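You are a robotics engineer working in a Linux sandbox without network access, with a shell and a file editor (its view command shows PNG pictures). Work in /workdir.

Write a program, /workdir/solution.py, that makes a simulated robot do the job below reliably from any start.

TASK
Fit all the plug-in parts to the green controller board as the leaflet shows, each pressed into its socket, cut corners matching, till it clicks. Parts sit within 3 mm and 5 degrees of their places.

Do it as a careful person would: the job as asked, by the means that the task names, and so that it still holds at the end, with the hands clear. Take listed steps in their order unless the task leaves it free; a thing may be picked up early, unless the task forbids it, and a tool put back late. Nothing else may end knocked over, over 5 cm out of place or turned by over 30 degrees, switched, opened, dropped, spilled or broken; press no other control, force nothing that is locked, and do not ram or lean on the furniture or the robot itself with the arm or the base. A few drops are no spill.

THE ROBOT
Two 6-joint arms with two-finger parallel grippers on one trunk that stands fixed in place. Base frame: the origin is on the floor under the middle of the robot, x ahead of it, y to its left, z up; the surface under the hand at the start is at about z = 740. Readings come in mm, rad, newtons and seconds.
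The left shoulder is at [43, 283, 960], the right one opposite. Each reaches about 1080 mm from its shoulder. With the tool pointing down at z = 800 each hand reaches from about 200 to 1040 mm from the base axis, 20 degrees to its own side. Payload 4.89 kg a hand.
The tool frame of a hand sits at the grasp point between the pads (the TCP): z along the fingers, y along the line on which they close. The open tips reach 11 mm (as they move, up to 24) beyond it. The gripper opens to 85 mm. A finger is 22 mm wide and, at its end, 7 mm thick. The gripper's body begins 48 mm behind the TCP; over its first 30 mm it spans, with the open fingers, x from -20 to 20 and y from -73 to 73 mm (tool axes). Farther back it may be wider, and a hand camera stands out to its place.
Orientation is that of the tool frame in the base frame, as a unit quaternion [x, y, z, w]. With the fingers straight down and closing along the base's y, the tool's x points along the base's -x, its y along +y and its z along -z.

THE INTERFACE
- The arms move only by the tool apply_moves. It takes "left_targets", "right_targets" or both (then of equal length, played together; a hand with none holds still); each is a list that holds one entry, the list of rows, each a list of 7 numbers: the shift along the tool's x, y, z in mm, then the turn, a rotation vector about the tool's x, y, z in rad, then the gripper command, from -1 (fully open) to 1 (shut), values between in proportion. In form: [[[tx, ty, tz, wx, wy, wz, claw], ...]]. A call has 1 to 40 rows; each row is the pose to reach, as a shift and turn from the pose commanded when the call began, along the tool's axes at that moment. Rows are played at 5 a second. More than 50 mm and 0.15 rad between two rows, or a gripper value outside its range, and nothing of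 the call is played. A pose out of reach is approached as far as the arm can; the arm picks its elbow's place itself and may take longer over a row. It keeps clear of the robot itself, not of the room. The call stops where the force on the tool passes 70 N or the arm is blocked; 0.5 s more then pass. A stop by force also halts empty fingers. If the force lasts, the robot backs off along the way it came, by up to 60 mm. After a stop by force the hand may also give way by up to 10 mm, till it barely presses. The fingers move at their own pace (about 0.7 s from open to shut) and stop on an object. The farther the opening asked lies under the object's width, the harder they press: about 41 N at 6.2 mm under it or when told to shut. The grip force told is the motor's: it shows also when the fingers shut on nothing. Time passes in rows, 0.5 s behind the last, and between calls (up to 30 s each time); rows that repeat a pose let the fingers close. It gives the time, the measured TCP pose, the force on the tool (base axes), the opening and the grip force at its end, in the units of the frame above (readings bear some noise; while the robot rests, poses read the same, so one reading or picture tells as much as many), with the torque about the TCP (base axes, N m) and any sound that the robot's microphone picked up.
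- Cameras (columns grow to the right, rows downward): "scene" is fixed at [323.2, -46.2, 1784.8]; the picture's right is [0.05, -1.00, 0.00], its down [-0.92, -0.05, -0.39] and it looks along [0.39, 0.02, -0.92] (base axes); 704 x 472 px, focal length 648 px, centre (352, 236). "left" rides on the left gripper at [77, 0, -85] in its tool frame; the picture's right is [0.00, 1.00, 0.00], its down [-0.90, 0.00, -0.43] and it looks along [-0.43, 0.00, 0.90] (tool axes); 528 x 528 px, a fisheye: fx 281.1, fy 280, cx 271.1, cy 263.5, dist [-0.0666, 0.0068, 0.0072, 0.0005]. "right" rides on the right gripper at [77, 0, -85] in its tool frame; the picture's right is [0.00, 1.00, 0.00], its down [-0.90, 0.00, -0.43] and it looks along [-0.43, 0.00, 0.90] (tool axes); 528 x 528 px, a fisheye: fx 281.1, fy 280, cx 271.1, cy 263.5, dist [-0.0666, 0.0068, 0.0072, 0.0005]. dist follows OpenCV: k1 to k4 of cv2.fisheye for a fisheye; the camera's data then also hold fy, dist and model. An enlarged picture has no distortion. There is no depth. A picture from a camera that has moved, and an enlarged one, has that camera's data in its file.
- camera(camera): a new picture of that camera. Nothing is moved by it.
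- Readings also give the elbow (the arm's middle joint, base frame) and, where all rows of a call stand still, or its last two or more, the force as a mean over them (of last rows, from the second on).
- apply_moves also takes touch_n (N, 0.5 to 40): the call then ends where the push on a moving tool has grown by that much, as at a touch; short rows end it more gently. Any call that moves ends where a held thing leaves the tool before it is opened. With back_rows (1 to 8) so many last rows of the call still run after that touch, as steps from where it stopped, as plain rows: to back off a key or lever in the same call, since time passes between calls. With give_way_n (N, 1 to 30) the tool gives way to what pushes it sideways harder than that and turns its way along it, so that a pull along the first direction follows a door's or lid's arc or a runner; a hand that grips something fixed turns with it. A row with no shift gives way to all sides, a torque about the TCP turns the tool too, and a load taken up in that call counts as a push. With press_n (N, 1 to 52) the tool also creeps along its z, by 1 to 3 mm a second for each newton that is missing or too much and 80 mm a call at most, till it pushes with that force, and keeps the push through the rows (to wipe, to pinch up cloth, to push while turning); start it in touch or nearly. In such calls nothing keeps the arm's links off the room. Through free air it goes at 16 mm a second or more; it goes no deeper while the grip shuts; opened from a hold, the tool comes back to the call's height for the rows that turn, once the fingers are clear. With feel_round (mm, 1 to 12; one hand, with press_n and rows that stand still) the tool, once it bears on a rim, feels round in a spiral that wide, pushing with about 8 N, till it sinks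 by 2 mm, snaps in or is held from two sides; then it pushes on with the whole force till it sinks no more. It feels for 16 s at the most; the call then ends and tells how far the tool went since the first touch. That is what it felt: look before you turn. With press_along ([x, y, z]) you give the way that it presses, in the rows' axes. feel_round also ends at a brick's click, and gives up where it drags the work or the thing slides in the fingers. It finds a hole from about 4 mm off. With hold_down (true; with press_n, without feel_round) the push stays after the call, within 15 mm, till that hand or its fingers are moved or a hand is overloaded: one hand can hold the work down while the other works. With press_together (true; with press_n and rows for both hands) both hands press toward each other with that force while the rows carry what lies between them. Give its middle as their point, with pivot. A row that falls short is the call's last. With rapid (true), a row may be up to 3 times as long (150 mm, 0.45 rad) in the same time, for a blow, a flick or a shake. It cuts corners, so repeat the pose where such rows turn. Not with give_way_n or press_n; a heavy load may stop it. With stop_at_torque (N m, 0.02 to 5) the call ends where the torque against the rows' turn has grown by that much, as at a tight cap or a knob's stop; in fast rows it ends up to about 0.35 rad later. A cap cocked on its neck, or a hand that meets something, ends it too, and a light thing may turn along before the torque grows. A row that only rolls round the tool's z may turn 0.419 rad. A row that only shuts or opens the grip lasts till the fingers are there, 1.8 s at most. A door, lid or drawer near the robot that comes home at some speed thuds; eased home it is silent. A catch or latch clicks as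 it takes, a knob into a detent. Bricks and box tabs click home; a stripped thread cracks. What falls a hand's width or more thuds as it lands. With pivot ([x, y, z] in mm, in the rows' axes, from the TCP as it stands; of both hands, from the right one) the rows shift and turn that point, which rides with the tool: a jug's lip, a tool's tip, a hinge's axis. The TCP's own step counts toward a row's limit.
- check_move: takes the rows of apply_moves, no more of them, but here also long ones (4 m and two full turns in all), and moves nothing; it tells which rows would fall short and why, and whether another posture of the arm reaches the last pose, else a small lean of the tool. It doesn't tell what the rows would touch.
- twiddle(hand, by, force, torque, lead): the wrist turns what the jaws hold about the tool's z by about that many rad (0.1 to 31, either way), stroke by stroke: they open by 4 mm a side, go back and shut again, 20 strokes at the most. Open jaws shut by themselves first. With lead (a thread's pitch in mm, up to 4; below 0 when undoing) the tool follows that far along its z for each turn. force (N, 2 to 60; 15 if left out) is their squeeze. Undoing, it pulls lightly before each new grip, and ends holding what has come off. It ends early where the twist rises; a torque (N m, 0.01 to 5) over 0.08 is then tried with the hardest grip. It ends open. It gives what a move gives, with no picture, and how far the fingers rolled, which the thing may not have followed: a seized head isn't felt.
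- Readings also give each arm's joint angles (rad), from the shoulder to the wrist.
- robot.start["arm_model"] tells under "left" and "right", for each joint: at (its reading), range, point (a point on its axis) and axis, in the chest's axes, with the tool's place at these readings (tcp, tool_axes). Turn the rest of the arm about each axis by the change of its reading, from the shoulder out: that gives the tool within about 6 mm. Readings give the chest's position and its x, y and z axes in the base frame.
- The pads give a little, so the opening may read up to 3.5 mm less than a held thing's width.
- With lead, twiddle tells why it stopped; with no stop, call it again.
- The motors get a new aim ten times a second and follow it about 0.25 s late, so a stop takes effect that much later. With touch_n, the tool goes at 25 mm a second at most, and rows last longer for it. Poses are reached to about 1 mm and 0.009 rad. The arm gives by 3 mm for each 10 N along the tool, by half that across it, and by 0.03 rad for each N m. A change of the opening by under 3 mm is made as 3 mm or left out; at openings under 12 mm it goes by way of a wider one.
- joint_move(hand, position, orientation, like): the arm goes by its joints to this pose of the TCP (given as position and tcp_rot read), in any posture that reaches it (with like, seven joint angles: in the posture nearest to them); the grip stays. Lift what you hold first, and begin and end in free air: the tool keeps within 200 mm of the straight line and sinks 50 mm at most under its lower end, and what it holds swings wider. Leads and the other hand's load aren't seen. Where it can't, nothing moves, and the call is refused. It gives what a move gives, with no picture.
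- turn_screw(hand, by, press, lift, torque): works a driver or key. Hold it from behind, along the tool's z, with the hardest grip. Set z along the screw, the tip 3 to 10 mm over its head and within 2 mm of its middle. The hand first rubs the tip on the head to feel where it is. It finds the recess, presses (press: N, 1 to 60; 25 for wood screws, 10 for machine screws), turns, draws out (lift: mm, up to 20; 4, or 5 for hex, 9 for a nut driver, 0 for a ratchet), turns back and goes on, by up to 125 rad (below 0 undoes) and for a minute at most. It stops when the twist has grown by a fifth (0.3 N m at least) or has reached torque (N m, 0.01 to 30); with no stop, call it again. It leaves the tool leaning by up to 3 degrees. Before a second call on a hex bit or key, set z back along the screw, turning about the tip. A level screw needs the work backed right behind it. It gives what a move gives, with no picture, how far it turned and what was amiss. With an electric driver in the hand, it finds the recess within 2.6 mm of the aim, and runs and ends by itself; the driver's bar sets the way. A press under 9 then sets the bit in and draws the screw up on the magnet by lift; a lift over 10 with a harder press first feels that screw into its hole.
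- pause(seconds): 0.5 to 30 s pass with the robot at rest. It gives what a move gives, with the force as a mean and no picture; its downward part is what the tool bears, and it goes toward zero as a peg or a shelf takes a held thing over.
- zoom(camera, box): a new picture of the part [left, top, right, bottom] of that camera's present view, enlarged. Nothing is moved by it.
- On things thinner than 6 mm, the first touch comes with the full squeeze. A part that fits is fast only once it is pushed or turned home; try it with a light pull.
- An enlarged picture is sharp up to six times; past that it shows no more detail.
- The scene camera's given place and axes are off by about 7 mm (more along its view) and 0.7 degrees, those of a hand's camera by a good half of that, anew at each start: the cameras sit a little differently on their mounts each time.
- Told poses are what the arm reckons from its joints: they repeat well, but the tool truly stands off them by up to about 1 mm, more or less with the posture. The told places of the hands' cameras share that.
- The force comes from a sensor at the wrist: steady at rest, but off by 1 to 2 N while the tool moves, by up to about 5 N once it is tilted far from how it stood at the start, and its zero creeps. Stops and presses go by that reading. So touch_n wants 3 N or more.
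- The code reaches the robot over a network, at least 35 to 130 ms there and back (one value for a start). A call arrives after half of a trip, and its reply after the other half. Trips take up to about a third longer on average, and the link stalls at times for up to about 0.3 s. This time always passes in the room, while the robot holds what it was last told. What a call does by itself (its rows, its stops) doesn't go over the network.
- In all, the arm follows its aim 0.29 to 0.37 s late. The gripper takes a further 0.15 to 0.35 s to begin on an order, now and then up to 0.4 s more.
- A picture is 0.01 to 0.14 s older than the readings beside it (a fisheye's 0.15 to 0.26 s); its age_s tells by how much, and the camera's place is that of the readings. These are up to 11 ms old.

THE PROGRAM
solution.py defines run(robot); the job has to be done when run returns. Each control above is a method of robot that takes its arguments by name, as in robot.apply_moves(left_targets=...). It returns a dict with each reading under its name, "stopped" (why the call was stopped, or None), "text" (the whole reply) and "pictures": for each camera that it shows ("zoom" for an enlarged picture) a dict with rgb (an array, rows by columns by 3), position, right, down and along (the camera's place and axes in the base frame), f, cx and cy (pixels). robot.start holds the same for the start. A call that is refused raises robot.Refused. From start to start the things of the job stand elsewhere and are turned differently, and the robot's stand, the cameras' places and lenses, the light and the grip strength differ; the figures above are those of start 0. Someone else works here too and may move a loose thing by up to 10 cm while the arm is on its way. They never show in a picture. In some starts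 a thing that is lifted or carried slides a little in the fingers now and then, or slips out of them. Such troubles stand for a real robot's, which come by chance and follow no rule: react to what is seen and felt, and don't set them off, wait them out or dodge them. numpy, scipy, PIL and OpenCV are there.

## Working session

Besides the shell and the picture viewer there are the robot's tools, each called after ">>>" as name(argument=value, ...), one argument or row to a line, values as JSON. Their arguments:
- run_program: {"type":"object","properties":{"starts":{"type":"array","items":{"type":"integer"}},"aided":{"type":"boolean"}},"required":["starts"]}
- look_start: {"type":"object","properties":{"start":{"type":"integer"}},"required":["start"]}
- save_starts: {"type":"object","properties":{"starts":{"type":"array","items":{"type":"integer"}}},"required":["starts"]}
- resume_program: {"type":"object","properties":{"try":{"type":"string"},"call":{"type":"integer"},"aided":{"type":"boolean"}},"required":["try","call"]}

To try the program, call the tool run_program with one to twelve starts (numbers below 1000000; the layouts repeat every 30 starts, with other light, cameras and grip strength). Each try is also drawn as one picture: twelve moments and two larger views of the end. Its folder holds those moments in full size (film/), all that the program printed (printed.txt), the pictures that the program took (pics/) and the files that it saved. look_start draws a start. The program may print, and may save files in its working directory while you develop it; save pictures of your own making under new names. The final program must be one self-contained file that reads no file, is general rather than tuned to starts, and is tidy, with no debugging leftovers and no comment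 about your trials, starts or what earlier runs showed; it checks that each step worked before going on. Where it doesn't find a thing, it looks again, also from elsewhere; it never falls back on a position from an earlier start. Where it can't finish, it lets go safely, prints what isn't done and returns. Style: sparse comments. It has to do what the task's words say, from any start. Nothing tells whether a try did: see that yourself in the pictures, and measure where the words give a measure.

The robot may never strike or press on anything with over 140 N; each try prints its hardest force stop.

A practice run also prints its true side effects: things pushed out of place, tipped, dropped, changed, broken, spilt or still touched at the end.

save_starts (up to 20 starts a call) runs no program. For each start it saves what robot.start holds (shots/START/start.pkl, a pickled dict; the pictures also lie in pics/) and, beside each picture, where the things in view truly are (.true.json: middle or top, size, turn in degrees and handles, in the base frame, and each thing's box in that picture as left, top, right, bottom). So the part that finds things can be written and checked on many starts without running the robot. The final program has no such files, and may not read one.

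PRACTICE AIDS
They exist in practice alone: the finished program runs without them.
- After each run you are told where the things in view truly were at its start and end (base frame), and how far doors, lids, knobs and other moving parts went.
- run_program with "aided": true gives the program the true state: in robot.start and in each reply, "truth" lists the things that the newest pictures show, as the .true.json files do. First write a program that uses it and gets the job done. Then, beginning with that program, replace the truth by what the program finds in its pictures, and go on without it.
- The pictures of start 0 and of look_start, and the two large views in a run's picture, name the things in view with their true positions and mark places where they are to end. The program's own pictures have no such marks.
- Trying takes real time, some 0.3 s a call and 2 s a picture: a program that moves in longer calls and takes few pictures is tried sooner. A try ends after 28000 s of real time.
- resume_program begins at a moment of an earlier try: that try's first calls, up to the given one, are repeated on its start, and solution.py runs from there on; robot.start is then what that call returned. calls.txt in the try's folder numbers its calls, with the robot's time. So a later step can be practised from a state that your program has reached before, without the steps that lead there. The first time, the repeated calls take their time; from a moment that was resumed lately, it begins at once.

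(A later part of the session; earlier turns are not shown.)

```bash
cd /workdir; cat src/a_geometry.py src/b_models.py src/c_view.py
```

```text
from copy import copy
from functools import cache
from itertools import islice

import cv2
import numpy as np
from numpy.lib.stride_tricks import sliding_window_view
from scipy import ndimage, sparse
from scipy.spatial import ConvexHull
from scipy.spatial.transform import Rotation

EX, EY, EZ = np.eye(3)
rad = np.radians


def rot(vector):
    return cv2.Rodrigues(np.array(vector, float))[0]


def rotvec(R):
    return Rotation.from_matrix(R).as_rotvec()


def unit(v):
    return v / np.maximum(np.linalg.norm(v, axis=-1, keepdims=True), 1e-9)


def angle(a, b):
    return np.arccos(np.clip(np.dot(a, b), -1, 1))


def swing(a, b):
    """The least rotation that takes direction a to direction b."""
    return rot(unit(np.cross(a, b)) * angle(a, b))


class Pose:
    def __init__(self, R, p):
        self.R, self.p = np.array(R, float), np.array(p, float)

    def __call__(self, points):
        return points @ self.R.T + self.p

    def __mul__(self, other):
        return Pose(self.R @ other.R, self(other.p))

    def inv(self):
        return Pose(self.R.T, -self.p @ self.R)

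    def moved(self, shift):
        return Pose(self.R, self.p + shift)


def outline(w, d, cut=0.0):
    """A rectangle; its two corners on the +y side are cut off."""
    x, y = w / 2, d / 2
    back = [(x, y - cut), (x - cut, y), (cut - x, y), (-x, y - cut)] if cut else [(x, y), (-x, y)]
    return np.array([(-x, -y), (x, -y)] + back)


def circle(r, n=20):
    a = np.arange(n) * 2 * np.pi / n
    return r * np.c_[np.cos(a), np.sin(a)]


def stack(*layers, at=(0, 0)):
    return np.vstack([np.c_[ring + at, np.full(len(ring), float(z))] for ring, z in layers])


def box(w, d, z0, z1, at=(0, 0)):
    return stack((outline(w, d), z0), (outline(w, d), z1), at=at)


def cylinder(r, z0, z1, at=(0, 0)):
    return stack((circle(r), z0), (circle(r), z1), at=at)


def dome(r, z0, z1):
    cap = [(circle(r * np.cos(a)), z1 - r + r * np.sin(a)) for a in rad([0, 20, 40, 60, 80])]
    return stack((circle(r), z0), *cap)


def plug(w, d, cut, height=7.0, lead=1.0):
    full = outline(w, d, cut)
    return stack((outline(w - 2 * lead, d - 2 * lead, cut and cut - 0.6 * lead), 0), (full, lead), (full, height))


def along_ring(ring, z, step):
    """Points and tangents along a closed polygon, clear of its corners."""
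    points, tangents = [], []
    for a, b in zip(ring, np.roll(ring, -1, 0)):
        n = max(1, round(np.linalg.norm(b - a) / step))
        points.append(a + np.outer((np.arange(n) + 0.5) / n, b - a))
        tangents.append(np.tile(unit(b - a), (n, 1)))
    points, tangents = np.vstack(points), np.vstack(tangents)
    return np.c_[points, np.full(len(points), float(z))], np.c_[tangents, np.zeros(len(points))]


def hidden(points, eye, hulls):
    """Which points have one of the convex hulls between them and the eye."""
    ray = unit(eye - points)
    covered = np.zeros(len(points), bool)
    for planes in hulls:
        rate = ray @ planes[:, :3].T
        t = -(points @ planes[:, :3].T + planes[:, 3]) / np.where(np.abs(rate) < 1e-9, 1e-9, rate)
        enter = np.where(rate <= -1e-9, t, 0).max(1).clip(0)
        covered |= np.where(rate > -1e-9, t, np.inf).min(1) > enter + 0.15
    return covered


def planes_of(vertices):
    return np.unique(ConvexHull(vertices).equations.round(5), axis=0)


class Shape:
    """Convex solids, each (material, vertices), sampled along their edges and over their faces."""

    def __init__(self, solids, marks=(), step=1.2):
        self.solids = list(solids)
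        self.hulls = [planes_of(v) for _, v in solids]
        self.corners = np.vstack([v for _, v in solids])
        self.size = np.ptp(self.corners, axis=0)
        edges, faces = [], []
        for k, (material, vertices) in enumerate([*solids, *marks]):
            hull = ConvexHull(vertices)
            normals = hull.equations[:, :3]
            for i, (simplex, neighbours) in enumerate(zip(hull.simplices, hull.neighbors)):
                for corner, j in enumerate(neighbours):
                    if j > i and normals[i] @ normals[j] < 0.9999:
                        a, b = vertices[np.delete(simplex, corner)]
                        length = np.linalg.norm(b - a)
                        n = max(1, round(length / step))
                        edges += [[*(a + (b - a) * (m + 0.5) / n), *unit(b - a), *normals[i], *normals[j], length / n, k]
                                  for m in range(n)]
                if k < len(solids):
                    a, b, c = vertices[simplex]
                    n = int(np.linalg.norm(np.cross(b - a, c - a)) / 2 + (i * 0.618) % 1)
                    uv = np.outer(np.arange(n) + i, [0.7549, 0.5698]) % 1
                    uv = np.where(uv.sum(1, keepdims=True) > 1, 1 - uv, uv)
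                    faces += [[*p, *normals[i], k] for p in a + uv @ [b - a, c - a]]
        edges, faces = np.array(edges), np.array(faces)
        self.point, self.tangent, self.side_a, self.side_b = np.split(edges[:, :12], 4, 1)
        self.length, self.owner = edges[:, 12], edges[:, 13].astype(int)
        self.crease = (self.side_a * self.side_b).sum(1) < 0.85
        self.skin, self.skin_normal, self.skin_owner = faces[:, :3], faces[:, 3:6], faces[:, 6].astype(int)

    def edges_seen(self, eye, screens=()):
        """Indices of the edge samples seen from the eye, and which of them lie on a solid's outline."""
        ray = eye - self.point
        a, b = (ray * self.side_a).sum(1) > 0, (ray * self.side_b).sum(1) > 0
        index = np.flatnonzero((a ^ b) | (a & b & self.crease))
        index = index[~hidden(self.point[index], eye, [*self.hulls, *screens])]
        return index, (a ^ b)[index]

    def skin_seen(self, eye, screens=()):
        """Indices of the face samples seen from the eye, and how squarely they face it."""
        facing = (unit(eye - self.skin) * self.skin_normal).sum(1)
        index = np.flatnonzero(facing > 0.1)
        index = index[~hidden(self.skin[index], eye, [*self.hulls, *screens])]
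        return index, facing[index]


class Kind(Shape):
    """A plug-in part. Its frame: origin in the middle, z up when fitted, cut corners toward +y."""

    def __init__(self, name, foot, cut, solids, marks):
        drop = EZ * max(v[:, 2].max() for _, v in solids) / 2
        super().__init__([(m, v - drop) for m, v in solids], [('mark', v - drop) for v in marks])
        self.name, self.keyed = name, cut > 0
        self.rim = outline(foot[0] + 5.2, foot[1] + 5.2, cut and cut + 1.55)
        self.material = np.array([MATERIALS.index(m) for m, _ in solids])
        self.colour = solids[-1][0]
        self.foot = -drop
        self.shoulder = self.solids[-1][1][:, 2].min()
        self.rests = self.resting_normals()
        self.radius = np.linalg.norm(self.corners, axis=1).max()

    def resting_normals(self):
        """For each side of the part, its up direction when it lies on that side."""
        planes = planes_of(self.corners)
        rests = []
        for down in (-EY, EY, -EX, EX, -EZ, EZ):
            reach = planes[:, :3] @ down
            rests.append(-planes[np.argmin(np.where(reach > 0.01, -planes[:, 3] / np.maximum(reach, 0.01), np.inf)), :3])
        return rests


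def block(name, colour, size, foot, cut, marks=()):
    solids = [(colour, plug(*foot, cut)), (colour, box(*size[:2], PLUG, size[2]))]
    return Kind(name, foot, cut, solids, marks)


def terminal(name, colour, ways):
    width = 7.6 * ways
    screws = [cylinder(2.7, 23.9, 24.2, at=(7.6 * (i + 0.5) - width / 2, 0)) for i in range(ways)]
    return block(name, colour, (width, 14.8, 24), (width - 4.5, 10.5), 3, screws)


def module(name, colour, pcb, foot, cut, body, marks=()):
    solids = [('cream', plug(*foot, cut)), ('cream', box(foot[0] + 4.5, foot[1] + 4.3, PLUG, 11)),
              ('pcb', box(*pcb, 11, 12.5)), (colour, body)]
    return Kind(name, foot, cut, solids, marks)


def lamp(colour):
    return module(colour + ' lamp', colour, (17, 16), (10.5, 8.5), 2.6, dome(7.3, 12.5, 31.5))


# For each material: the two ends of its range of log(R/G), log(B/G), a tolerance, and limits of its log brightness.
TINTS = {
    'table': ((-0.27, 0.17), (-0.35, 0.21), 0.08, 3.5, 6), 'grey': ((0, 0), (-0.04, 0.03), 0.09, 4.3, 6),
    'white': ((0.02, -0.02), (-0.03, 0.02), 0.09, 4.7, 6), 'black': ((0, 0), (-0.05, 0.03), 0.12, 0, 4.9),
    'cream': ((0, -0.04), (-0.04, -0.14), 0.11, 4.3, 6), 'pcb': ((-0.22, -0.1), (-0.85, -0.5), 0.17, 0, 5.3),
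    'green': ((-0.32, -0.24), (-1.3, -0.85), 0.2, 3.8, 6), 'red': ((0.45, -0.03), (1.5, -0.1), 0.2, 0, 6),
    'orange': ((0.3, -0.3), (0.72, -0.9), 0.17, 0, 6), 'yellow': ((0.1, -0.5), (0.22, -2), 0.17, 0, 6),
    'blue': ((-0.22, 0.38), (-0.55, 0.7), 0.15, 0, 6)}
MATERIALS = list(TINTS)
PLUG = 7.0
KINDS = {k.name: k for k in [
    block('timer', 'grey', (39.8, 14.6, 32.6), (35.4, 10.5), 3, [cylinder(4, 32.5, 33.6, at=(12.3, 0))]),
    module('buzzer', 'black', (25, 24), (14.5, 10.5), 3, cylinder(11.5, 12.5, 25.7),
           [box(4.2, 0.9, 25.6, 25.8, at=(7, 0)), box(0.9, 4.2, 25.6, 25.8, at=(7, 0))]),
    module('relay', 'blue', (25, 19), (18.5, 8.5), 2.6, box(18.8, 15.4, 12.5, 27.9)),
    block('orange fuse', 'orange', (25.9, 11.6, 24), (21.4, 7.4), 0),
    block('red fuse', 'red', (25.9, 11.6, 24), (21.4, 7.4), 0),
    lamp('red'), lamp('yellow'), lamp('green'),
    block('coding block', 'white', (14.9, 12.6, 24.9), (10.5, 8.5), 0),
    terminal('orange terminal', 'orange', 2), terminal('grey terminal', 'grey', 4), terminal('green terminal', 'green', 3)]}

# The leaflet's steps in order: socket label, part, and the socket's place on the board
# (x to the right, y toward the cut corners, z = 0 at the sockets' rims).
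PLAN = [
    ('BZ1', 'buzzer', 96, 48), ('TIMER', 'timer', -88, 48),
    ('K1', 'relay', -30, 48), ('K2', 'relay', 9, 48), ('K3', 'relay', 48, 48),
    ('F2', 'red fuse', -64, 0), ('F1', 'orange fuse', -102, 0),
    ('GREEN 1', 'green lamp', 28, 0), ('GREEN 2', 'green lamp', 55, 0),
    ('YELLOW 1', 'yellow lamp', 1, 0), ('YELLOW 2', 'yellow lamp', 109, 0),
    ('RED 1', 'red lamp', -26, 0), ('RED 2', 'red lamp', 82, 0),
    ('CALL KEYS', 'grey terminal', 6, -48), ('12 V IN', 'orange terminal', -34, -48), ('CODE', 'coding block', -106, -48),
    ('OUT A', 'green terminal', 54, -48), ('OUT B', 'green terminal', 98, -48)]




def chroma(log):
    """Redness, blueness and brightness of logarithmic RGB values."""
    return np.stack([log[..., 0] - log[..., 1], log[..., 2] - log[..., 1], log.mean(-1)], -1)


def likeness(colours, material):
    """From 0 to 1: how well colours, as chroma gives them, suit a material."""
    a, b, tolerance, darkest, lightest = TINTS[material]
    along, offset = np.subtract(b, a), colours[..., :2] - a
    offset -= (offset @ along / (along @ along)).clip(0, 1)[..., None] * along
    light = colours[..., 2]
    inside = (np.minimum(light - darkest, lightest - light) / 0.3 + 0.5).clip(0, 1)
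    return (np.exp(-((offset ** 2).sum(-1) / tolerance ** 2) ** 2) * inside).astype('f')


class View:
    """An enlarged picture, with the place that it was taken from and the fingers that hide part of it."""

    def __init__(self, picture, camera, screens=()):
        U, _, V = np.linalg.svd(np.array([picture['right'], picture['down'], picture['along']]).T)
        self.told = Pose(U @ V, picture['position'])
        self.f, self.centre = picture['f'], np.array([picture['cx'], picture['cy']])
        self.camera, self.screens = camera, screens
        self.log = cv2.GaussianBlur(np.log(picture['rgb'].astype('f') + 20), (0, 0), 0.8)

    @property
    def pose(self):
        return self.told * self.camera.mount

    @property
    def eye(self):
        return self.told(self.camera.mount.p)

    def project(self, points):
        q = self.pose.inv()(points)
        return self.centre + self.f * q[..., :2] / np.maximum(q[..., 2:], 1)

    def frames(self, points, border=3):
        pixels = self.project(points)
        return ((pixels > border) & (pixels < np.array(self.log.shape[1::-1]) - 1 - border)).all(-1)

    def shows(self, points, border=3):
        return self.frames(points, border) & ~hidden(points, self.eye, self.screens)

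    def pixel_size(self, point):
        return np.linalg.norm(point - self.eye) / self.f

    def sample(self, points, image=None):
        """The picture's values at a two-dimensional array of points."""
        return cv2.remap(self.log if image is None else image, self.project(points).astype('f'), None,
                         cv2.INTER_LINEAR, borderMode=cv2.BORDER_REPLICATE)

    def patch(self, points, step):
        """Like sample, for points on a grid that may be coarser than the pixels."""
        blur = 0.4 * step / self.pixel_size(points.mean((0, 1)))
        return self.sample(points, cv2.GaussianBlur(self.log, (0, 0), blur) if blur > 0.6 else None)

    def colours(self, points, step):
        return chroma(self.patch(points, step)) - [*self.camera.cast, 0]

    def find_edges(self, points, tangents, reach, sign=0):
        """For each point: the direction across its edge, and the offset and contrast of the nearest real edge."""
        across = unit(np.cross(tangents, self.eye - points))
        pixel = self.pixel_size(points.mean(0))
        step = max(0.7 * pixel, reach / 12, 0.12)
        n = int(np.ceil(reach / step)) + 2
        t = np.arange(-n, n + 1) * step
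        line = points[:, None] + across[:, None] * t[:, None]
        values = sum(self.sample(line + tangents[:, None] * k * max(0.35, pixel)) for k in (-1, 0, 1)) / 3
        change = values[:, 2:] - values[:, :-2]
        slope = (sign * change.sum(2)).clip(0) if sign else np.linalg.norm(change, axis=2)
        before, here, after, t = slope[:, :-2], slope[:, 1:-1], slope[:, 2:], t[2:-2]
        peak = (here >= before) & (here >= after)
        best = np.arange(len(points)), (peak * np.sqrt(here) * np.exp(-(t / max(reach, step)) ** 2)).argmax(1)
        a, b, c = before[best], here[best], after[best]
        return across, t[best[1]] + step * ((a - c) / (2 * (a - 2 * b + c) - 1e-9)).clip(-0.5, 0.5), b * peak[best]


def robust_step(J, r, weight, scale, prior, pull):
    """Solves J x = r, discounting misfits beyond scale, with x drawn toward pull by the weights prior."""
    x, w = np.zeros(J.shape[1]), weight / 2
    for _ in range(6):
        x = np.linalg.solve(J.T @ (J * w[:, None]) + np.diag(prior), J.T @ (w * r) + prior * pull)
        w = weight / (1 + ((J @ x - r) / scale) ** 2)
    return x


def plane_grid(frame, half_x, half_y, step=1.0):
    """Points of a frame's xy plane: rows run along its x, columns along its y."""
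    x, y = np.meshgrid(np.arange(-half_x, half_x + step / 2, step), np.arange(-half_y, half_y + step / 2, step),
                       indexing='ij')
    return frame(np.stack([x, y, 0 * x], -1))


def level(position, yaw=0.0):
    return Pose(rot(EZ * yaw), position)
```

```bash
cd /workdir; cat src/d_pose.py src/e_arm.py
```

```text
def sphere(n):
    k = np.arange(n) + 0.5
    z, a = 1 - 2 * k / n, k * np.pi * (3 - 5 ** 0.5)
    return np.c_[np.sqrt(1 - z * z) * np.cos(a), np.sqrt(1 - z * z) * np.sin(a), z]


def rotations(ups, turns):
    """Rotations that raise each of the directions ups, at so many turns about the vertical."""
    raised = [swing(up, EZ) if up[2] > -0.999 else rot(EX * np.pi) for up in ups]
    return np.array([rot(EZ * 2 * np.pi * k / turns) @ R for R in raised for k in range(turns)])


SIGHT_LINES = sphere(240)
ANY_ROTATION = rotations([up for up in sphere(200) if up[1] >= 0], 30)
HALF_TURN = Pose(rot(EZ * np.pi), np.zeros(3))
EDGE_WORTH, SAMPLES, CELL = 3.0, 72, 1.5


def edge_weights(shape, index, on_outline, ray):
    return shape.length[index] * np.linalg.norm(np.cross(shape.tangent[index], ray), axis=1) * np.where(on_outline, 1, 0.6)


def even_choice(weights):
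    total = np.cumsum(weights)
    return np.searchsorted(total, (np.arange(SAMPLES) + 0.5) * total[-1] / SAMPLES), np.full(SAMPLES, total[-1] / SAMPLES)


@cache
def sights(kind):
    """From every side: indices of seen edge samples, of seen face samples, and what each is worth."""
    found = []
    for ray in SIGHT_LINES:
        edges, on_outline = kind.edges_seen(ray * 250)
        skin, facing = kind.skin_seen(ray * 250)
        i, length = even_choice(edge_weights(kind, edges, on_outline, ray))
        j, area = even_choice(facing)
        found.append((edges[i], skin[j], np.r_[length * EDGE_WORTH, area]))
    return [np.array(column) for column in zip(*found)]


class Sighting:
    """What a view shows round a point, resampled on a plane that faces the camera."""
    HALF, STEP = 48.0, CELL / 2

    def __init__(self, view, centre):
        self.view, self.distance = view, np.linalg.norm(view.eye - centre)
        self.frame = Pose(swing(EZ, unit(view.eye - centre)), centre)
        grid = plane_grid(self.frame, self.HALF, self.HALF, self.STEP)
        self.shown = view.shows(grid.reshape(-1, 3)).reshape(grid.shape[:2])
        self.colours = view.colours(grid, self.STEP)
        bins = tuple(np.moveaxis(((self.colours + [1.5, 2, -3]) / [0.05, 0.05, 0.08]).astype(int).clip(0, 59), 2, 0))
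        around = view.frames(grid) & (np.linalg.norm(grid - centre, axis=2) > 27)
        counts = np.zeros((60, 60, 60), 'f')
        np.add.at(counts, tuple(b[around] for b in bins), 1 / max(around.sum(), 500))
        common = (ndimage.uniform_filter(counts, 3)[bins] * 27 / 0.08).clip(0, 1)
        self.background = np.maximum(common, likeness(self.colours, 'table'))
        self.vote = cache(self.vote)
        self.edges = cache(self.edges)

    def flatten(self, local):
        return local[..., :2] * (self.distance / (self.distance - local[..., 2:]))

    def vote(self, material):
        return (likeness(self.colours, MATERIALS[material]) - self.background - 0.2) * self.shown

    def edges(self):
        """Edge strength for eight directions."""
        a, b, light = np.moveaxis(self.colours, 2, 0)
        image = np.dstack([a * 0.8, b * 0.8, light * 1.7]).astype('f')
        gx, gy = cv2.Sobel(image, -1, 0, 1) / 4, cv2.Sobel(image, -1, 1, 0) / 4
        total = np.linalg.norm(np.dstack([gx, gy]), axis=2) + 1e-6
        maps = []
        for turn in np.arange(8) * np.pi / 8:
            share = np.linalg.norm(gy * np.cos(turn) - gx * np.sin(turn), axis=2) / total
            maps.append(((share ** 8 * total / (total + 0.12) - 0.2) * self.shown).astype('f'))
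        return maps

    def rough_scores(self, kind, turns, centres):
        """Scores of a kind at each rotation, for each of that rotation's centres."""
        local = self.frame.R.T @ turns
        edges, skin, worth = (table[(local[:, 2] @ SIGHT_LINES.T).argmax(1)] for table in sights(kind))
        points = np.concatenate([kind.point[edges], kind.skin[skin]], 1) @ local.transpose(0, 2, 1)
        tangents = kind.tangent[edges] @ local.transpose(0, 2, 1)
        materials, slot = np.unique(kind.material, return_inverse=True)
        channel = np.c_[np.round(np.arctan2(tangents[..., 1], tangents[..., 0]) * 8 / np.pi).astype(int) % 8,
                        8 + slot[kind.skin_owner[skin]]]
        half, play = int(kind.radius / CELL) + 1, 13
        cell = np.round(self.flatten(points) / CELL).astype(int).clip(-half, half) + half
        size, margin = 2 * half + 1, round(self.HALF / CELL) - half - play
        maps = np.array([cv2.GaussianBlur(m.astype('f'), (0, 0), 1.0)[::2, ::2] for m in [*self.edges(), *map(self.vote, materials)]])
        windows = sliding_window_view(maps[:, margin:len(maps[0]) - margin, margin:len(maps[0]) - margin], (2 * play + 1,) * 2, (1, 2))
        column = (channel * size + cell[..., 0]) * size + cell[..., 1]
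        templates = sparse.csr_matrix((worth.ravel().astype('f'), column.ravel(), np.arange(len(turns) + 1) * 2 * SAMPLES),
                                      (len(turns), len(maps) * size * size))
        scores = templates @ windows.reshape(templates.shape[1], -1)
        shift = np.round(self.flatten(self.frame.inv()(centres)) / CELL).astype(int).clip(-play, play) + play
        return np.take_along_axis(scores, shift[..., 0] * (2 * play + 1) + shift[..., 1], 1)

    def assess(self, kind, pose):
        """Edge length that is matched and that is in sight; likewise the colour votes and their area."""
        eye = pose.inv()(self.view.eye)
        points, tangents, weights = edges_in(self.view, kind, pose)
        if len(points) < 10:
            return np.zeros(4)
        _, offset, contrast = self.view.find_edges(points, tangents, 1.0)
        tolerance = 0.3 + 0.35 * self.view.pixel_size(pose.p)
        matched = weights @ (contrast / (contrast + 0.03) * np.exp(-(offset / tolerance) ** 2))
        index, facing = kind.skin_seen(eye)
        cell = np.round((self.flatten((self.frame.inv() * pose)(kind.skin[index])) + self.HALF) / self.STEP).astype(int)
        i, j = cell.clip(0, len(self.shown) - 1).T
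        material = kind.material[kind.skin_owner[index]]
        votes = sum((self.vote(m)[i, j] * facing)[material == m].sum() for m in set(material))
        return np.array([matched, weights.sum(), votes, facing @ self.shown[i, j]])


def edges_in(view, shape, pose):
    eye = pose.inv()(view.eye)
    index, on_outline = shape.edges_seen(eye)
    points = pose(shape.point[index])
    shown = view.shows(points)
    return points[shown], shape.tangent[index[shown]] @ pose.R.T, edge_weights(shape, index, on_outline, unit(eye))[shown]


def refine(shape, pose, views, slack, axes=np.eye(3), reaches=(2.5, 1.6, 1.0, 0.7)):
    """Moves a pose onto the edges in the views; slack says how far it may go along and about the axes."""
    start, shifts = pose, np.zeros((len(views), 3))
    prior = np.r_[slack, [0.4 if len(views) > 1 else 0.01] * shifts.size] ** -2.0
    for reach in reaches:
        blocks = [np.zeros((0, len(prior) + 2))]
        for k, view in enumerate(views):
            points, tangents, weights = edges_in(view, shape, pose.moved(shifts[k]))
            if len(points) > 10:
                across, offset, contrast = view.find_edges(points, tangents, reach)
                J = np.zeros((len(points), len(prior)))
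                J[:, :3], J[:, 3:6], J[:, 6 + 3 * k:9 + 3 * k] = across @ axes, np.cross(points - pose.p, across) @ axes, across
                trust = weights * contrast / (contrast + 0.08) / (0.35 + 0.5 * view.pixel_size(pose.p)) ** 2
                blocks.append(np.c_[J, offset, trust])
        A = np.vstack(blocks)
        pull = np.r_[(start.p - pose.p) @ axes, rotvec(start.R @ pose.R.T) @ axes, -shifts.ravel()]
        x = robust_step(A[:, :-2], A[:, -2], A[:, -1], reach / 3, prior, pull)
        pose, shifts = Pose(rot(axes @ x[3:6]) @ pose.R, pose.p + axes @ x[:3]), shifts + x[6:].reshape(-1, 3)
    return pose, shifts


class Fit:
    """A kind of part at the pose, near a first guess, that suits the sightings best."""

    def __init__(self, kind, guess, sightings, slack, **options):
        self.kind = kind
        self.pose, shifts = refine(kind, guess, [s.view for s in sightings], slack, **options)
        matched, length, votes, area = np.mean([s.assess(kind, self.pose.moved(d)) for s, d in zip(sightings, shifts)], 0)
        self.score = EDGE_WORTH * (matched - 0.35 * length) + votes - 12 * np.mean(shifts ** 2)
        self.edge_share, self.colour_share = matched / max(length, 20), votes / max(area, 50)
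        self.quality = self.edge_share + self.colour_share / 2


def guesses(kind, sightings, floors, resting, keep):
    """The likeliest poses round the sightings' centre, the part's lowest point at one of the heights floors."""
    turns = rotations(np.array(kind.rests)[[0, 2, 4, 5]], 36) if resting else ANY_ROTATION
    grid = plane_grid(level(sightings[0].frame.p * [1, 1, 0]), 12, 12, CELL if resting else 2).reshape(-1, 3)
    grid = np.vstack([grid + EZ * z for z in floors])
    centres = (grid - EZ * (turns[:, 2] @ kind.corners.T).min(1)[:, None, None]).astype('f')
    scores = sum(s.rough_scores(kind, turns, centres) for s in sightings) / len(sightings)
    best, found = scores.max(1), []
    for _ in range(keep):
        k = best.argmax()
        found.append((best[k], Pose(turns[k], centres[k, scores[k].argmax()])))
        for same in (turns[k], turns[k] @ HALF_TURN.R):
            best[(turns * same).sum((1, 2)) > 1 + 2 * np.cos(rad(25))] = -np.inf
    return found


def sightings_of(views, centre, most=3):
    """The sharpest of the views that show a place, from well separate points."""
    chosen = []
    for view in sorted(views, key=lambda v: v.pixel_size(centre)):
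        if (view.shows(centre[None], 18 / view.pixel_size(centre))[0] and len(chosen) < most
                and all(np.linalg.norm(view.eye - other.eye) > 25 for other in chosen)):
            chosen.append(view)
    return [Sighting(view, centre) for view in chosen]


def best_fit(kind, sightings, floors, thorough):
    """The best pose of a kind, lying on a side or, where the ground is uneven or thorough is asked, tilted."""
    flat = len(floors) == 1
    rough = guesses(kind, sightings, floors, True, 3)
    fits = [Fit(kind, pose, sightings, (9, 9, 0.3 if flat else 4, 0.02, 0.02, 0.5))
            for score, pose in rough if score > 0.6 * rough[0][0] or pose is rough[0][1]]
    best = max(fits, key=lambda f: f.score)
    if (thorough and best.quality < 0.95) or (not flat and best.quality > 0.4):
        tilted = [Fit(kind, pose, sightings, (9, 9, 4, 0.3, 0.3, 0.3)) for _, pose in guesses(kind, sightings, floors, False, 4)]
        best = max([best] + [f for f in tilted if f.score > best.score + 15], key=lambda f: f.score)
    best.pose = best.pose.moved(EZ * max(floors[0] - best.pose(kind.corners)[:, 2].min(), 0))
    return best


def key_side(fit, sightings, expected):
    """Of a fit's pose and that pose turned round, the one whose cut corners show, or else the expected one."""
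    turned = fit.pose * HALF_TURN
    margin = 6 * np.sign((expected.R * (fit.pose.R - turned.R)).sum())
    if fit.kind.keyed:
        a, b = (Fit(fit.kind, pose, sightings, (3, 3, 3, 0.1, 0.1, 0.1), reaches=(1.6, 1, 0.7)) for pose in (fit.pose, turned))
        margin += a.score - b.score
    return fit.pose if margin >= 0 else turned


def fit_in_hand(kind, tool, held, view):
    """A part between the fingers: it can slide along them and swivel about the line on which they close."""
    def tried(shift, turn):
        guess = tool * Pose(rot(EY * turn) @ held.R, held.p + shift)
        return Fit(kind, guess, sightings, (1.2, 0.25, 1.2, 0.02, 0.06, 0.02), axes=tool.R)

    sightings = [Sighting(view, tool(held.p))]
    unmoved = tried(np.zeros(3), 0)
    reach = (-4, 0, 4) if unmoved.edge_share > 0.5 else (-8, -4, 0, 4, 8)
    turns = (-14, 0, 14) if unmoved.edge_share > 0.5 else (-42, -28, -14, 0, 14, 28, 42)
    moved = max((tried(np.array([x, 0, z]), rad(turn)) for x in reach for z in reach for turn in turns), key=lambda f: f.score)
    return moved if moved.score > unmoved.score + 30 else unmoved


DOWN = np.diag([-1.0, 1.0, -1.0])
LENS = np.array([77.0, 0.0, -85.0])
OPEN = 85.2


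def attitude(yaw, tilt=(0, 0, 0)):
    return rot(tilt) @ rot(EZ * yaw) @ DOWN


def yaw_and_tilt(R):
    lean = swing(-EZ, R[:, 2])
    turn = lean.T @ R @ DOWN
    return np.arctan2(turn[1, 0], turn[0, 0]), rotvec(lean)


def tip_reach(opening):
    """How far the fingertips reach beyond the TCP."""
    return np.interp(opening, [17, 30, 42, 55, 70, OPEN], [24, 23.3, 22, 20, 16.3, 11])


def fingers(opening):
    tip, y = tip_reach(opening), opening / 2
    solids = []
    for side in (-1, 1):
        solids += [box(22, 7, tip - 6, tip, (0, side * (y + 3.5))), box(22, 13, tip - 38, tip - 6, (0, side * (y + 6.5))),
                   np.vstack([box(30, 22, tip - 42, tip - 38, (0, side * (y + 11))),
                              box(40, 33, tip - 56, tip - 43, (0, side * (y + 16.5))),
                              box(40, 50, -80, -55, (0, side * 45))])]
    return solids


def gripper(opening):
    return fingers(opening) + [box(40, 146, -100, -48), cylinder(42, -200, -90), box(82, 46, -120, -81, (61, 0)),
                               box(30, 36, -125, -81, (-40, 0))]


class Camera:
    """A hand camera: its lens, how it truly sits on its mount, and its colour cast."""

    def __init__(self, picture):
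        self.f = np.array([picture['f'], picture['fy']])
        self.centre, self.dist = np.array([picture['cx'], picture['cy']]), picture['dist']
        self.size = len(picture['rgb'])
        self.axes = np.array([picture['right'], picture['down'], picture['along']]).T
        self.mount = Pose(np.eye(3), np.zeros(3))
        self.cast = np.zeros(2)

    def box(self, ray, spread):
        """The square of the fisheye picture that lies within an angle of a ray, given in the camera's axes."""
        off = angle(unit(ray), EZ)
        middle = self.centre + self.f * unit(ray[:2]) * off * (1 + self.dist @ off ** np.array([2, 4, 6, 8]))
        half = np.clip(self.f[0] * spread, self.size / 12, self.size * 0.43)
        middle = middle.clip(half, self.size - half)
        return [int(v) for v in (*(middle - half), *(middle + half))]


class Hand:
    def __init__(self, robot, side):
        self.robot, self.side = robot, side
        self.opening, self.board = OPEN, None
        self.read(robot.start)
        self.camera = Camera(robot.start['pictures'][side])
        self.camera_axes = self.pose.R.T @ self.camera.axes
        model = robot.start['arm_model'][side]
        base, shoulder, elbow, outer, inner = np.array(model['point'])[[0, 1, 3, 4, 5]]
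        across, bend = np.array(model['axis'])[[1, 5]]
        wrist = inner + bend * ((model['tcp'] - inner) @ bend)
        self.base = base + robot.start['chest position']
        self.upper = np.linalg.norm(np.cross(elbow - shoulder, across))
        self.fore = np.linalg.norm(np.cross(outer - elbow, across))
        self.offset, self.neck = (wrist - base) @ across, np.linalg.norm(wrist - inner)
        self.length = np.linalg.norm(model['tcp'] - wrist)
        self.roll_limit = model['range'][-1][1] - 0.08

    def read(self, reply):
        self.reply = reply
        self.pose = Pose(Rotation.from_quat(reply[self.side + '_tcp_rot']).as_matrix(), reply[self.side + '_position'])
        self.width, self.force = reply[self.side + '_grip_width'], np.array(reply[self.side + '_wrist_force'])

    def posture(self, poses):
        """For tool poses: which are in reach, the wrist's roll, and points along the arm's outer links."""
        R, p = np.array([q.R for q in poses]), np.array([q.p for q in poses])
        wrist = p - self.length * R[..., 2]
        r = wrist - self.base
        heading = np.arctan2(r[:, 1], r[:, 0]) - np.arcsin((self.offset / np.hypot(r[:, 0], r[:, 1])).clip(-1, 1))
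        ahead = np.c_[np.cos(heading), np.sin(heading), 0 * heading]
        across = np.cross(EZ, ahead)
        bend = unit(np.cross(R[..., 2], across))
        inner = wrist - self.neck * bend
        outer = inner - self.offset * across
        span = np.linalg.norm(outer - self.base, axis=1)
        rise = np.arctan2((outer - self.base)[:, 2], ((outer - self.base) * ahead).sum(1))
        rise += np.arccos(((span ** 2 + self.upper ** 2 - self.fore ** 2) / (2 * span * self.upper)).clip(-1, 1))
        elbow = self.base + self.upper * (ahead * np.cos(rise)[:, None] + EZ * np.sin(rise)[:, None])
        roll = np.arctan2(-(bend * R[..., 1]).sum(1), -(bend * R[..., 0]).sum(1))
        fine = ((span > 230) & (span < self.upper + self.fore - 15) & (np.abs(roll) < self.roll_limit)
                & (np.abs((R[..., 2] * across).sum(1)) < 0.88))
        links = [wrist, inner, outer] + [outer + (elbow - outer) * k for k in (0.2, 0.4, 0.6, 0.8, 1.0)]
        return fine, roll, np.stack(links, 1)

    def between(self, a, b, step=45.0):
        """Poses along the straight way from a to b, turning the way round that the wrist can."""
        (yaw_a, tilt_a), (yaw_b, tilt_b) = yaw_and_tilt(a.R), yaw_and_tilt(b.R)
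        roll_a, roll_b = self.posture([a, b])[1]
        yaw_b += 2 * np.pi * np.round((roll_b - roll_a - yaw_b + yaw_a) / (2 * np.pi))
        turn = np.hypot(yaw_b - yaw_a, np.linalg.norm(tilt_b - tilt_a))
        n = int(max(np.linalg.norm(b.p - a.p) / step, turn / 0.135)) + 1
        return [Pose(attitude(yaw_a + (yaw_b - yaw_a) * k, tilt_a + (tilt_b - tilt_a) * k), a.p + (b.p - a.p) * k)
                for k in np.arange(1, n + 1) / n]

    def rows(self, poses):
        here, claw = self.pose.inv(), float(np.clip(1 - 2 * self.opening / OPEN, -1, 1))
        rows = [[*map(float, (here * q).p), *map(float, rotvec((here * q).R)), claw] for q in poses]
        return {self.side + '_targets': [rows]}

    def play(self, poses, **options):
        """Goes through the poses; returns why it stopped early, or None."""
        for first in range(0, len(poses), 38):
            self.read(self.robot.apply_moves(**self.rows(poses[first:first + 38]), **options))
            if self.reply['stopped']:
                return self.reply['stopped']
        return None

    def can(self, poses):
        some = poses[::-(len(poses) // 30 + 2)][::-1]
        return 'every row is in reach' in self.robot.check_move(**self.rows(some))['text']

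    def follow(self, corners, step=45.0):
        legs = zip([self.pose] + corners, corners)
        return self.play([q for a, b in legs for q in self.between(a, b, step) + [b, b]])

    def feel(self, corners, beyond, force=4.0):
        """Follows the corners and goes on past the last until it touches, slowly at the end; tells how far it is short."""
        goal = corners[-1]
        way = unit(goal.p - ([self.pose] + corners)[-2].p)
        corners = [self.pose, *corners[:-1], goal.moved(-5 * way)]
        poses = [q for a, b in zip(corners, corners[1:]) for q in self.between(a, b, 5)]
        poses += [goal.moved(way * k) for k in (-3.5, *np.arange(-2, beyond + 0.1))]
        touched = self.play(poses + poses[-1:], touch_n=force) is not None
        return touched, (goal.p - self.pose.p) @ way

    def press(self, force, along, rows=8, **options):
        """Pushes along a direction, then takes the push off again; tells whether something clicked."""
        free, clicked = self.force, False
        self.play([self.pose] * rows, press_n=force, press_along=[float(v) for v in along @ self.pose.R], **options)
        for _ in range(4):
            clicked |= 'snap' in str(self.reply.get('heard'))
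            excess = self.force - free
            if np.linalg.norm(excess) < 4:
                break
            self.play([self.pose.moved(excess * [0.13, 0.13, 0.26])] * 3)
        return clicked

    def grip(self, opening):
        self.opening = opening
        return self.play([self.pose] * 2)

    def view(self, point, radius):
        ray = self.camera_axes.T @ (self.pose.inv()(point) - LENS)
        box = self.camera.box(ray, np.arctan(radius / np.linalg.norm(ray)))
        picture = self.robot.zoom(camera=self.side, box=box)['pictures']['zoom']
        return View(picture, self.camera, [planes_of(self.pose(solid)) for solid in fingers(self.width)])
```

```bash
cd /workdir; cat src/f_board.py src/g_scene.py
```

```text
RIM_HEIGHT = 27.5
BLACK_SOCKETS = ('TIMER', 'F1', 'F2')
RAILS = [outline(14, 150) + (x, -2) for x in (-130, 130)]


def cream_rims(filled=()):
    return [KINDS[name].rim + (x, y) for label, name, x, y in PLAN if label not in (*BLACK_SOCKETS, *filled)]


def detail(image):
    return (image - cv2.GaussianBlur(image, (0, 0), 4)).clip(-0.3, 0.3)


def match_board(view, around, reach, turns, step=1.0, filled=()):
    """Where near a pose the board's rails and empty sockets show best in a view: (score, pose)."""
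    grid = plane_grid(around, 160 + reach, 160 + reach, step)
    shown = view.shows(grid.reshape(-1, 3)).reshape(grid.shape[:2])
    image = detail(view.patch(grid, step)[..., 0]) * shown
    best, n = (-np.inf, around), round(160 / step)
    for turn in turns:
        def corners(ring):
            return [(((ring @ rot(EZ * turn)[:2, :2].T)[:, ::-1] / step + n) * 16).astype(int)]

        pattern = np.zeros((2 * n + 1, 2 * n + 1), np.uint8)
        for rim in cream_rims(filled):
            cv2.polylines(pattern, corners(rim - unit(rim - rim.mean(0)) * 1.4), True, 255, 1, cv2.LINE_AA, 4)
        for rail in RAILS:
            cv2.fillPoly(pattern, corners(rail), 90, cv2.LINE_AA, 4)
        pattern = detail(cv2.GaussianBlur(pattern.astype('f') / 255, (0, 0), 0.7))
        _, score, _, (j, i) = cv2.minMaxLoc(cv2.matchTemplate(image, pattern / np.abs(pattern).sum(), cv2.TM_CCORR))
        if score > best[0]:
            best = score, around * level([i * step - reach, j * step - reach, 0], turn)
    return best


def track_board(view, board, filled, screens=(), turn_slack=0.004):
    """Moves the board's pose onto its bright outlines in a view; also tells what share of them is matched."""
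    rings = [along_ring(rail, -5.5, 4) for rail in RAILS] + [along_ring(rim, 0, 1.5) for rim in cream_rims(filled)]
    points, tangents = map(np.vstack, zip(*rings))
    seen = view.shows(board(points), 12) & ~hidden(board(points), view.eye, screens)
    if seen.sum() < 15:
        return board, 0.0
    start = board
    for reach in (3, 2, 1.2, 0.8):
        P = board(points[seen])
        across, offset, contrast = view.find_edges(P, tangents[seen] @ board.R.T, reach, sign=-1)
        middle = P.mean(0)
        J = np.c_[across[:, :2], np.cross(P - middle, across)[:, 2]]
        pull = np.r_[(start(board.inv()(middle)) - middle)[:2], rotvec(start.R @ board.R.T)[2]]
        x = robust_step(J, offset, 1.0 * (contrast > 0.06), reach / 4, np.array([1.5, 1.5, turn_slack]) ** -2, pull)
        board = level(middle + [x[0], x[1], 0], x[2]) * level(-middle) * board
    return board, np.mean((np.abs(offset - J @ x) < 0.5) & (contrast > 0.06))


def calibrate(camera, views, board, height_slack):
    """Fits the camera's mount and the board's pose to the sockets' rims in several views."""
    points, tangents = map(np.vstack, zip(*(along_ring(rim, 0, 2.5) for rim in cream_rims())))
    height = board.p[2]
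    found = [match_board(view, board, 16, rad([-2, -1, 0, 1, 2]))[1] for view in views]
    board = Pose(found[0].R, np.mean([f.p for f in found], 0))
    shifts = np.array([f.p - board.p for f in found])
    prior = np.r_[[4.0] * 3, [0.007] * 3, 100, 100, height_slack, 1, [0.4] * shifts.size] ** -2
    for reach in (2.5, 1.8, 1.2, 0.8, 0.8):
        blocks = []
        for k, view in enumerate(views):
            P = board(points) + shifts[k]
            across, offset, contrast = view.find_edges(P, tangents @ board.R.T, reach, sign=-1)
            J = np.zeros((len(P), len(prior)))
            J[:, :3], J[:, 3:6] = -across @ view.pose.R, -np.cross(P - view.eye, across) @ view.pose.R
            J[:, 6:9], J[:, 9], J[:, 10 + 3 * k:13 + 3 * k] = across, np.cross(P - board.p, across)[:, 2], across
            blocks.append(np.c_[J, np.where(contrast > 0.1, offset, 9)][view.shows(P)])
        A = np.vstack(blocks)
        pull = -np.r_[camera.mount.p, rotvec(camera.mount.R), 0, 0, board.p[2] - height, 0, shifts.ravel()]
        x = robust_step(A[:, :-1], A[:, -1], 8.0 * (A[:, -1] < 9), reach / 5, prior, pull)
        camera.mount = camera.mount * Pose(rot(x[3:6]), x[:3])
        board, shifts = Pose(rot(EZ * x[9]) @ board.R, board.p + x[6:9]), shifts + x[10:].reshape(-1, 3)
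    return board, np.mean(np.abs(A[:, -1]) < 0.4) > 0.5 and np.abs(shifts).max() < 2.5


CORNER, CELLS = np.array([100, -900]), (1200, 1800)
POCKET_WIDTHS = {-1: ((27, 19, 19), (30, 19, 27), (19, 23, 27)), 1: ((19, 44, 19), (19, 19, 27), (30, 27, 34))}
TRAY, POCKET, WALL = 6.5, 12.0, 3000.0


def cells(points):
    index = np.rint(points[..., :2] - CORNER).astype(int)
    return index[..., 0].clip(0, CELLS[0] - 1), index[..., 1].clip(0, CELLS[1] - 1)


def paint(image, points, value):
    cv2.fillConvexPoly(image, cv2.convexHull(np.stack(cells(points)[::-1], 1).astype(np.int32)), value)


def widen(image, by):
    return cv2.dilate(image, np.ones((2 * by + 1,) * 2, np.uint8))


def ground_grid(z, step):
    x, y = np.meshgrid(np.arange(0, CELLS[0], step) + CORNER[0], np.arange(0, CELLS[1], step) + CORNER[1], indexing='ij')
    return np.stack(np.broadcast_arrays(x, y, z), -1).astype('f')


def colour_cast(views):
    """How far a camera's colours are off, judged by the table."""
    seen = np.vstack([chroma(view.log[::8, ::8]).reshape(-1, 3) for view in views])[:, :2]
    return np.median(seen[seen[:, 1] - seen[:, 0] > 0.25], 0) - (-0.30, 0.19)


def bare_table(views, z):
    """Where any view shows the table's own colour."""
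    grid = ground_grid(z, 2)
    bare = np.zeros(grid.shape[:2], bool)
    for view in views:
        colours = chroma(view.log) - [*view.camera.cast, 0]
        blue = likeness(colours, 'table') > 0.5
        if blue.sum() > 2000:
            blue &= colours[..., 2] > np.median(colours[blue, 2]) - 0.7
            bare |= (view.sample(grid, blue.astype('f')) > 0.7) & view.frames(grid)
    labels, _ = ndimage.label(bare)
    bare &= np.bincount(labels.ravel())[labels] > 300
    return cv2.resize(bare.astype(np.uint8), CELLS[::-1], interpolation=cv2.INTER_NEAREST)


class Part:
    def __init__(self, kind, pose):
        self.kind, self.pose = kind, pose
        self.socket = None
        self.examined = False

    @property
    def upright(self):
        return self.pose.R[2, 2] > np.cos(rad(14))


class Scene:
    """The bench as a map of heights, with the parts on it."""

    def __init__(self, views, board):
        self.board, self.table = board, board.p[2] - RIM_HEIGHT
        self.parts, self.false_finds = [], []
        self.bare = bare_table(views, self.table)
        rows, columns = np.flatnonzero(self.bare.sum(1) > 100), np.flatnonzero(self.bare.sum(0) > 150)
        self.front, self.back, self.right = rows[0], rows[-1], columns[0]
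        self.taken = 1 - self.bare
        self.taken[:self.front + 8] = self.taken[self.back - 5:] = self.taken[:, :self.right + 8] = 0
        paint(self.taken, board(box(284, 162, 0, 0, (0, -2))), 0)
        self.low = np.zeros(CELLS, 'f')
        for side in (-1, 1):
            self.add_tray(side)
        self.add_board()
        self.tall = self.furniture()

    def add_tray(self, side):
        around, best = self.board * level([side * 250, 0, 0]), (0.5, None)
        for turn in rad(np.arange(-40, 40, 1.0)):
            frame = around * level([0, 0, 0], turn)
            image = self.taken[cells(plane_grid(frame, 200, 200, 2))].astype('f')
            pattern = np.pad(np.ones((79, 74), 'f'), 4, constant_values=-1) / (79 * 74)
            _, score, _, (j, i) = cv2.minMaxLoc(cv2.matchTemplate(image, pattern, cv2.TM_CCORR))
            best = max(best, (score, frame * level([2 * i - 114, 2 * j - 119, 0])), key=lambda b: b[0])
        tray = best[1]
        if tray is not None:
            paint(self.taken, tray(box(170, 160, 0, 0)), 0)
            paint(self.low, tray(box(158, 148, 0, 0)), TRAY)
            for y, widths in zip((48, 0, -48), POCKET_WIDTHS[side]):
                for x, width in zip((-50, 0, 50), widths):
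                    paint(self.low, tray(box(width, 18, 0, 0, (x, y))), POCKET)

    def add_board(self):
        paint(self.low, self.board(box(275, 151, 0, 0, (0, -2))), RIM_HEIGHT - 3.5)
        paint(self.low, self.board(box(242, 151, 0, 0, (0, -2))), RIM_HEIGHT - 6)
        paint(self.low, self.board(box(26, 12, 0, 0, (-74, -48))), RIM_HEIGHT + 8)
        for _, name, x, y in PLAN:
            paint(self.low, self.board(stack((KINDS[name].rim, 0), at=(x, y))), RIM_HEIGHT)

    def furniture(self):
        """Walls, the leaflet that leans back, and whatever else is large: a low box with a card behind it."""
        large = cv2.morphologyEx(self.taken, cv2.MORPH_OPEN, np.ones((47, 47), np.uint8))
        large = self.taken & widen(large, 12)
        self.taken[widen(large, 4) > 0] = 0
        behind = cells(self.board(np.array([0, 260.0, 0])))
        labels, _ = ndimage.label(large[:behind[0] + 30])
        leaflet = (labels == max(labels[behind], 0.5)).any(0)
        depth = np.cumsum(np.maximum.accumulate(large, 0), 0, dtype='f')
        tall = np.where(leaflet, 8 + 1.9 * depth, np.maximum(100, 1.9 * depth - 150)).clip(0, 290) * large
        tall = tall.astype('f')
        tall[:-25, ~leaflet] = np.maximum(tall[:-25], tall[25:].clip(0, 100))[:, ~leaflet]
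        tall[self.back - 50:] = tall[:, :self.right] = WALL
        return tall

    def heights(self, without=None):
        """The height of what stands on each square millimetre; leads and other small things count as low obstacles."""
        clutter = cv2.morphologyEx(self.taken, cv2.MORPH_OPEN, np.ones((3, 3), np.uint8)) * np.float32(18)
        height = np.maximum(np.maximum(self.low, clutter), widen(self.tall, 5)) + np.float32(self.table)
        for part in self.parts:
            if part is not without:
                points = part.pose(part.kind.skin)
                np.maximum.at(height, cells(points), points[:, 2])
        return widen(height, 2)

    def floors(self, centre):
        """The heights at which the lowest point of a part may lie round a place."""
        i, j = cells(centre)
        near = self.low[max(i - 28, 0):i + 28, max(j - 28, 0):j + 28]
        highest = near.max() + (25 if near.max() > POCKET and any(p.socket for p in self.parts) else 0)
        return self.table + np.linspace(near.min(), highest, int(np.ceil((highest - near.min()) / 4.5)) + 1)

    def places_with(self, colour, views):
        """Places off the furniture where a colour shows, the plainest first."""
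        grid = ground_grid(self.table + 11 + self.low[::3, ::3], 3)
        total, count = np.zeros((2, *grid.shape[:2]), 'f')
        for view in views:
            framed = view.frames(grid)
            total += view.sample(grid, likeness(chroma(view.log) - [*view.camera.cast, 0], colour)) * framed
            count += framed
        share = total / np.maximum(count, 1) * (widen(self.tall, 4)[::3, ::3] == 0)
        share[:self.front // 3] = 0
        if colour in ('grey', 'black', 'green'):
            share[widen(self.low, 7)[::3, ::3] > (POCKET if colour == 'green' else 0)] = 0
        share = cv2.GaussianBlur(share, (0, 0), 1.6)
        peaks = (share > 0.22) & (share == widen(share, 5))
        return list(grid[peaks][np.argsort(-share[peaks])])

    def places_on_fixtures(self):
        """A raster over the trays and the board, where colour alone doesn't give a part away."""
        grid = ground_grid(self.table + 11 + self.low[::20, ::20], 20)
        return list(grid[widen(self.low, 12)[::20, ::20] > 0])

    def vacant(self, point, room=12):
        return all(np.linalg.norm((point - part.pose.p)[:2]) > room for part in self.parts)

    def identify(self, kinds, centre, views):
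        """The best fit of any of the kinds near a place, or None."""
        for _ in range(2):
            sightings = sightings_of(views, centre)
            if not sightings:
                return None
            fit = max((best_fit(kind, sightings, self.floors(centre), False) for kind in kinds), key=lambda f: f.score)
            if np.abs(fit.pose.p - centre)[:2].max() < 10 or fit.quality < 0.3:
                break
            centre = fit.pose.p
        return fit

    def lacking(self, kind):
        return sum(name == kind.name for _, name, _, _ in PLAN) - sum(part.kind is kind for part in self.parts)

    def buried(self, fit):
        points = fit.pose(fit.kind.skin)
        return np.mean(points[:, 2] < self.table + self.low[cells(points)] - 4) > 0.2

    def adopt(self, fits, least):
        for fit in sorted(filter(None, fits), key=lambda f: -f.quality):
            doubted = any(kind is fit.kind and np.linalg.norm(place - fit.pose.p) < 10 for kind, place in self.false_finds)
            if fit.quality > least + 0.3 * doubted and self.lacking(fit.kind) and self.vacant(fit.pose.p) and not self.buried(fit):
                self.parts.append(Part(fit.kind, fit.pose))
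                cv2.circle(self.taken, tuple(map(int, cells(fit.pose.p)[::-1])), int(fit.kind.radius) + 8, 0, -1)

    def find_parts(self, views, on_board=False):
        """Adds the parts that the views show and the map lacks."""
        fits = []
        for colours in ('blue',), ('red',), ('orange',), ('yellow',), ('green',), ('grey', 'white'), ('black',):
            kinds = [kind for kind in KINDS.values() if kind.colour in colours]
            if any(map(self.lacking, kinds)):
                for place in self.places_with(colours[0], views)[:24]:
                    if self.vacant(place, 14) and (on_board or self.low[cells(place)] <= POCKET):
                        fits.append(self.identify(kinds, place, views))
                self.adopt(fits, 0.8)
        kinds = [kind for kind in KINDS.values() if self.lacking(kind) and kind.colour in ('grey', 'white', 'black', 'green')]
        rough = []
        for place in self.places_on_fixtures() if kinds else ():
            if self.vacant(place, 8) and (on_board or self.low[cells(place)] <= POCKET):
                sightings = sightings_of(views, place, 2)
                rough += [(*guesses(kind, sightings, self.floors(place)[::2], True, 1)[0], kind) for kind in kinds if sightings]
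        rough.sort(key=lambda r: -r[0])
        for kind in kinds:
            places = [pose.p for _, pose, which in rough if which is kind and self.vacant(pose.p)]
            fits += [self.identify([kind], place, views) for place in places[:5]]
        self.adopt(fits, 0.5)
```

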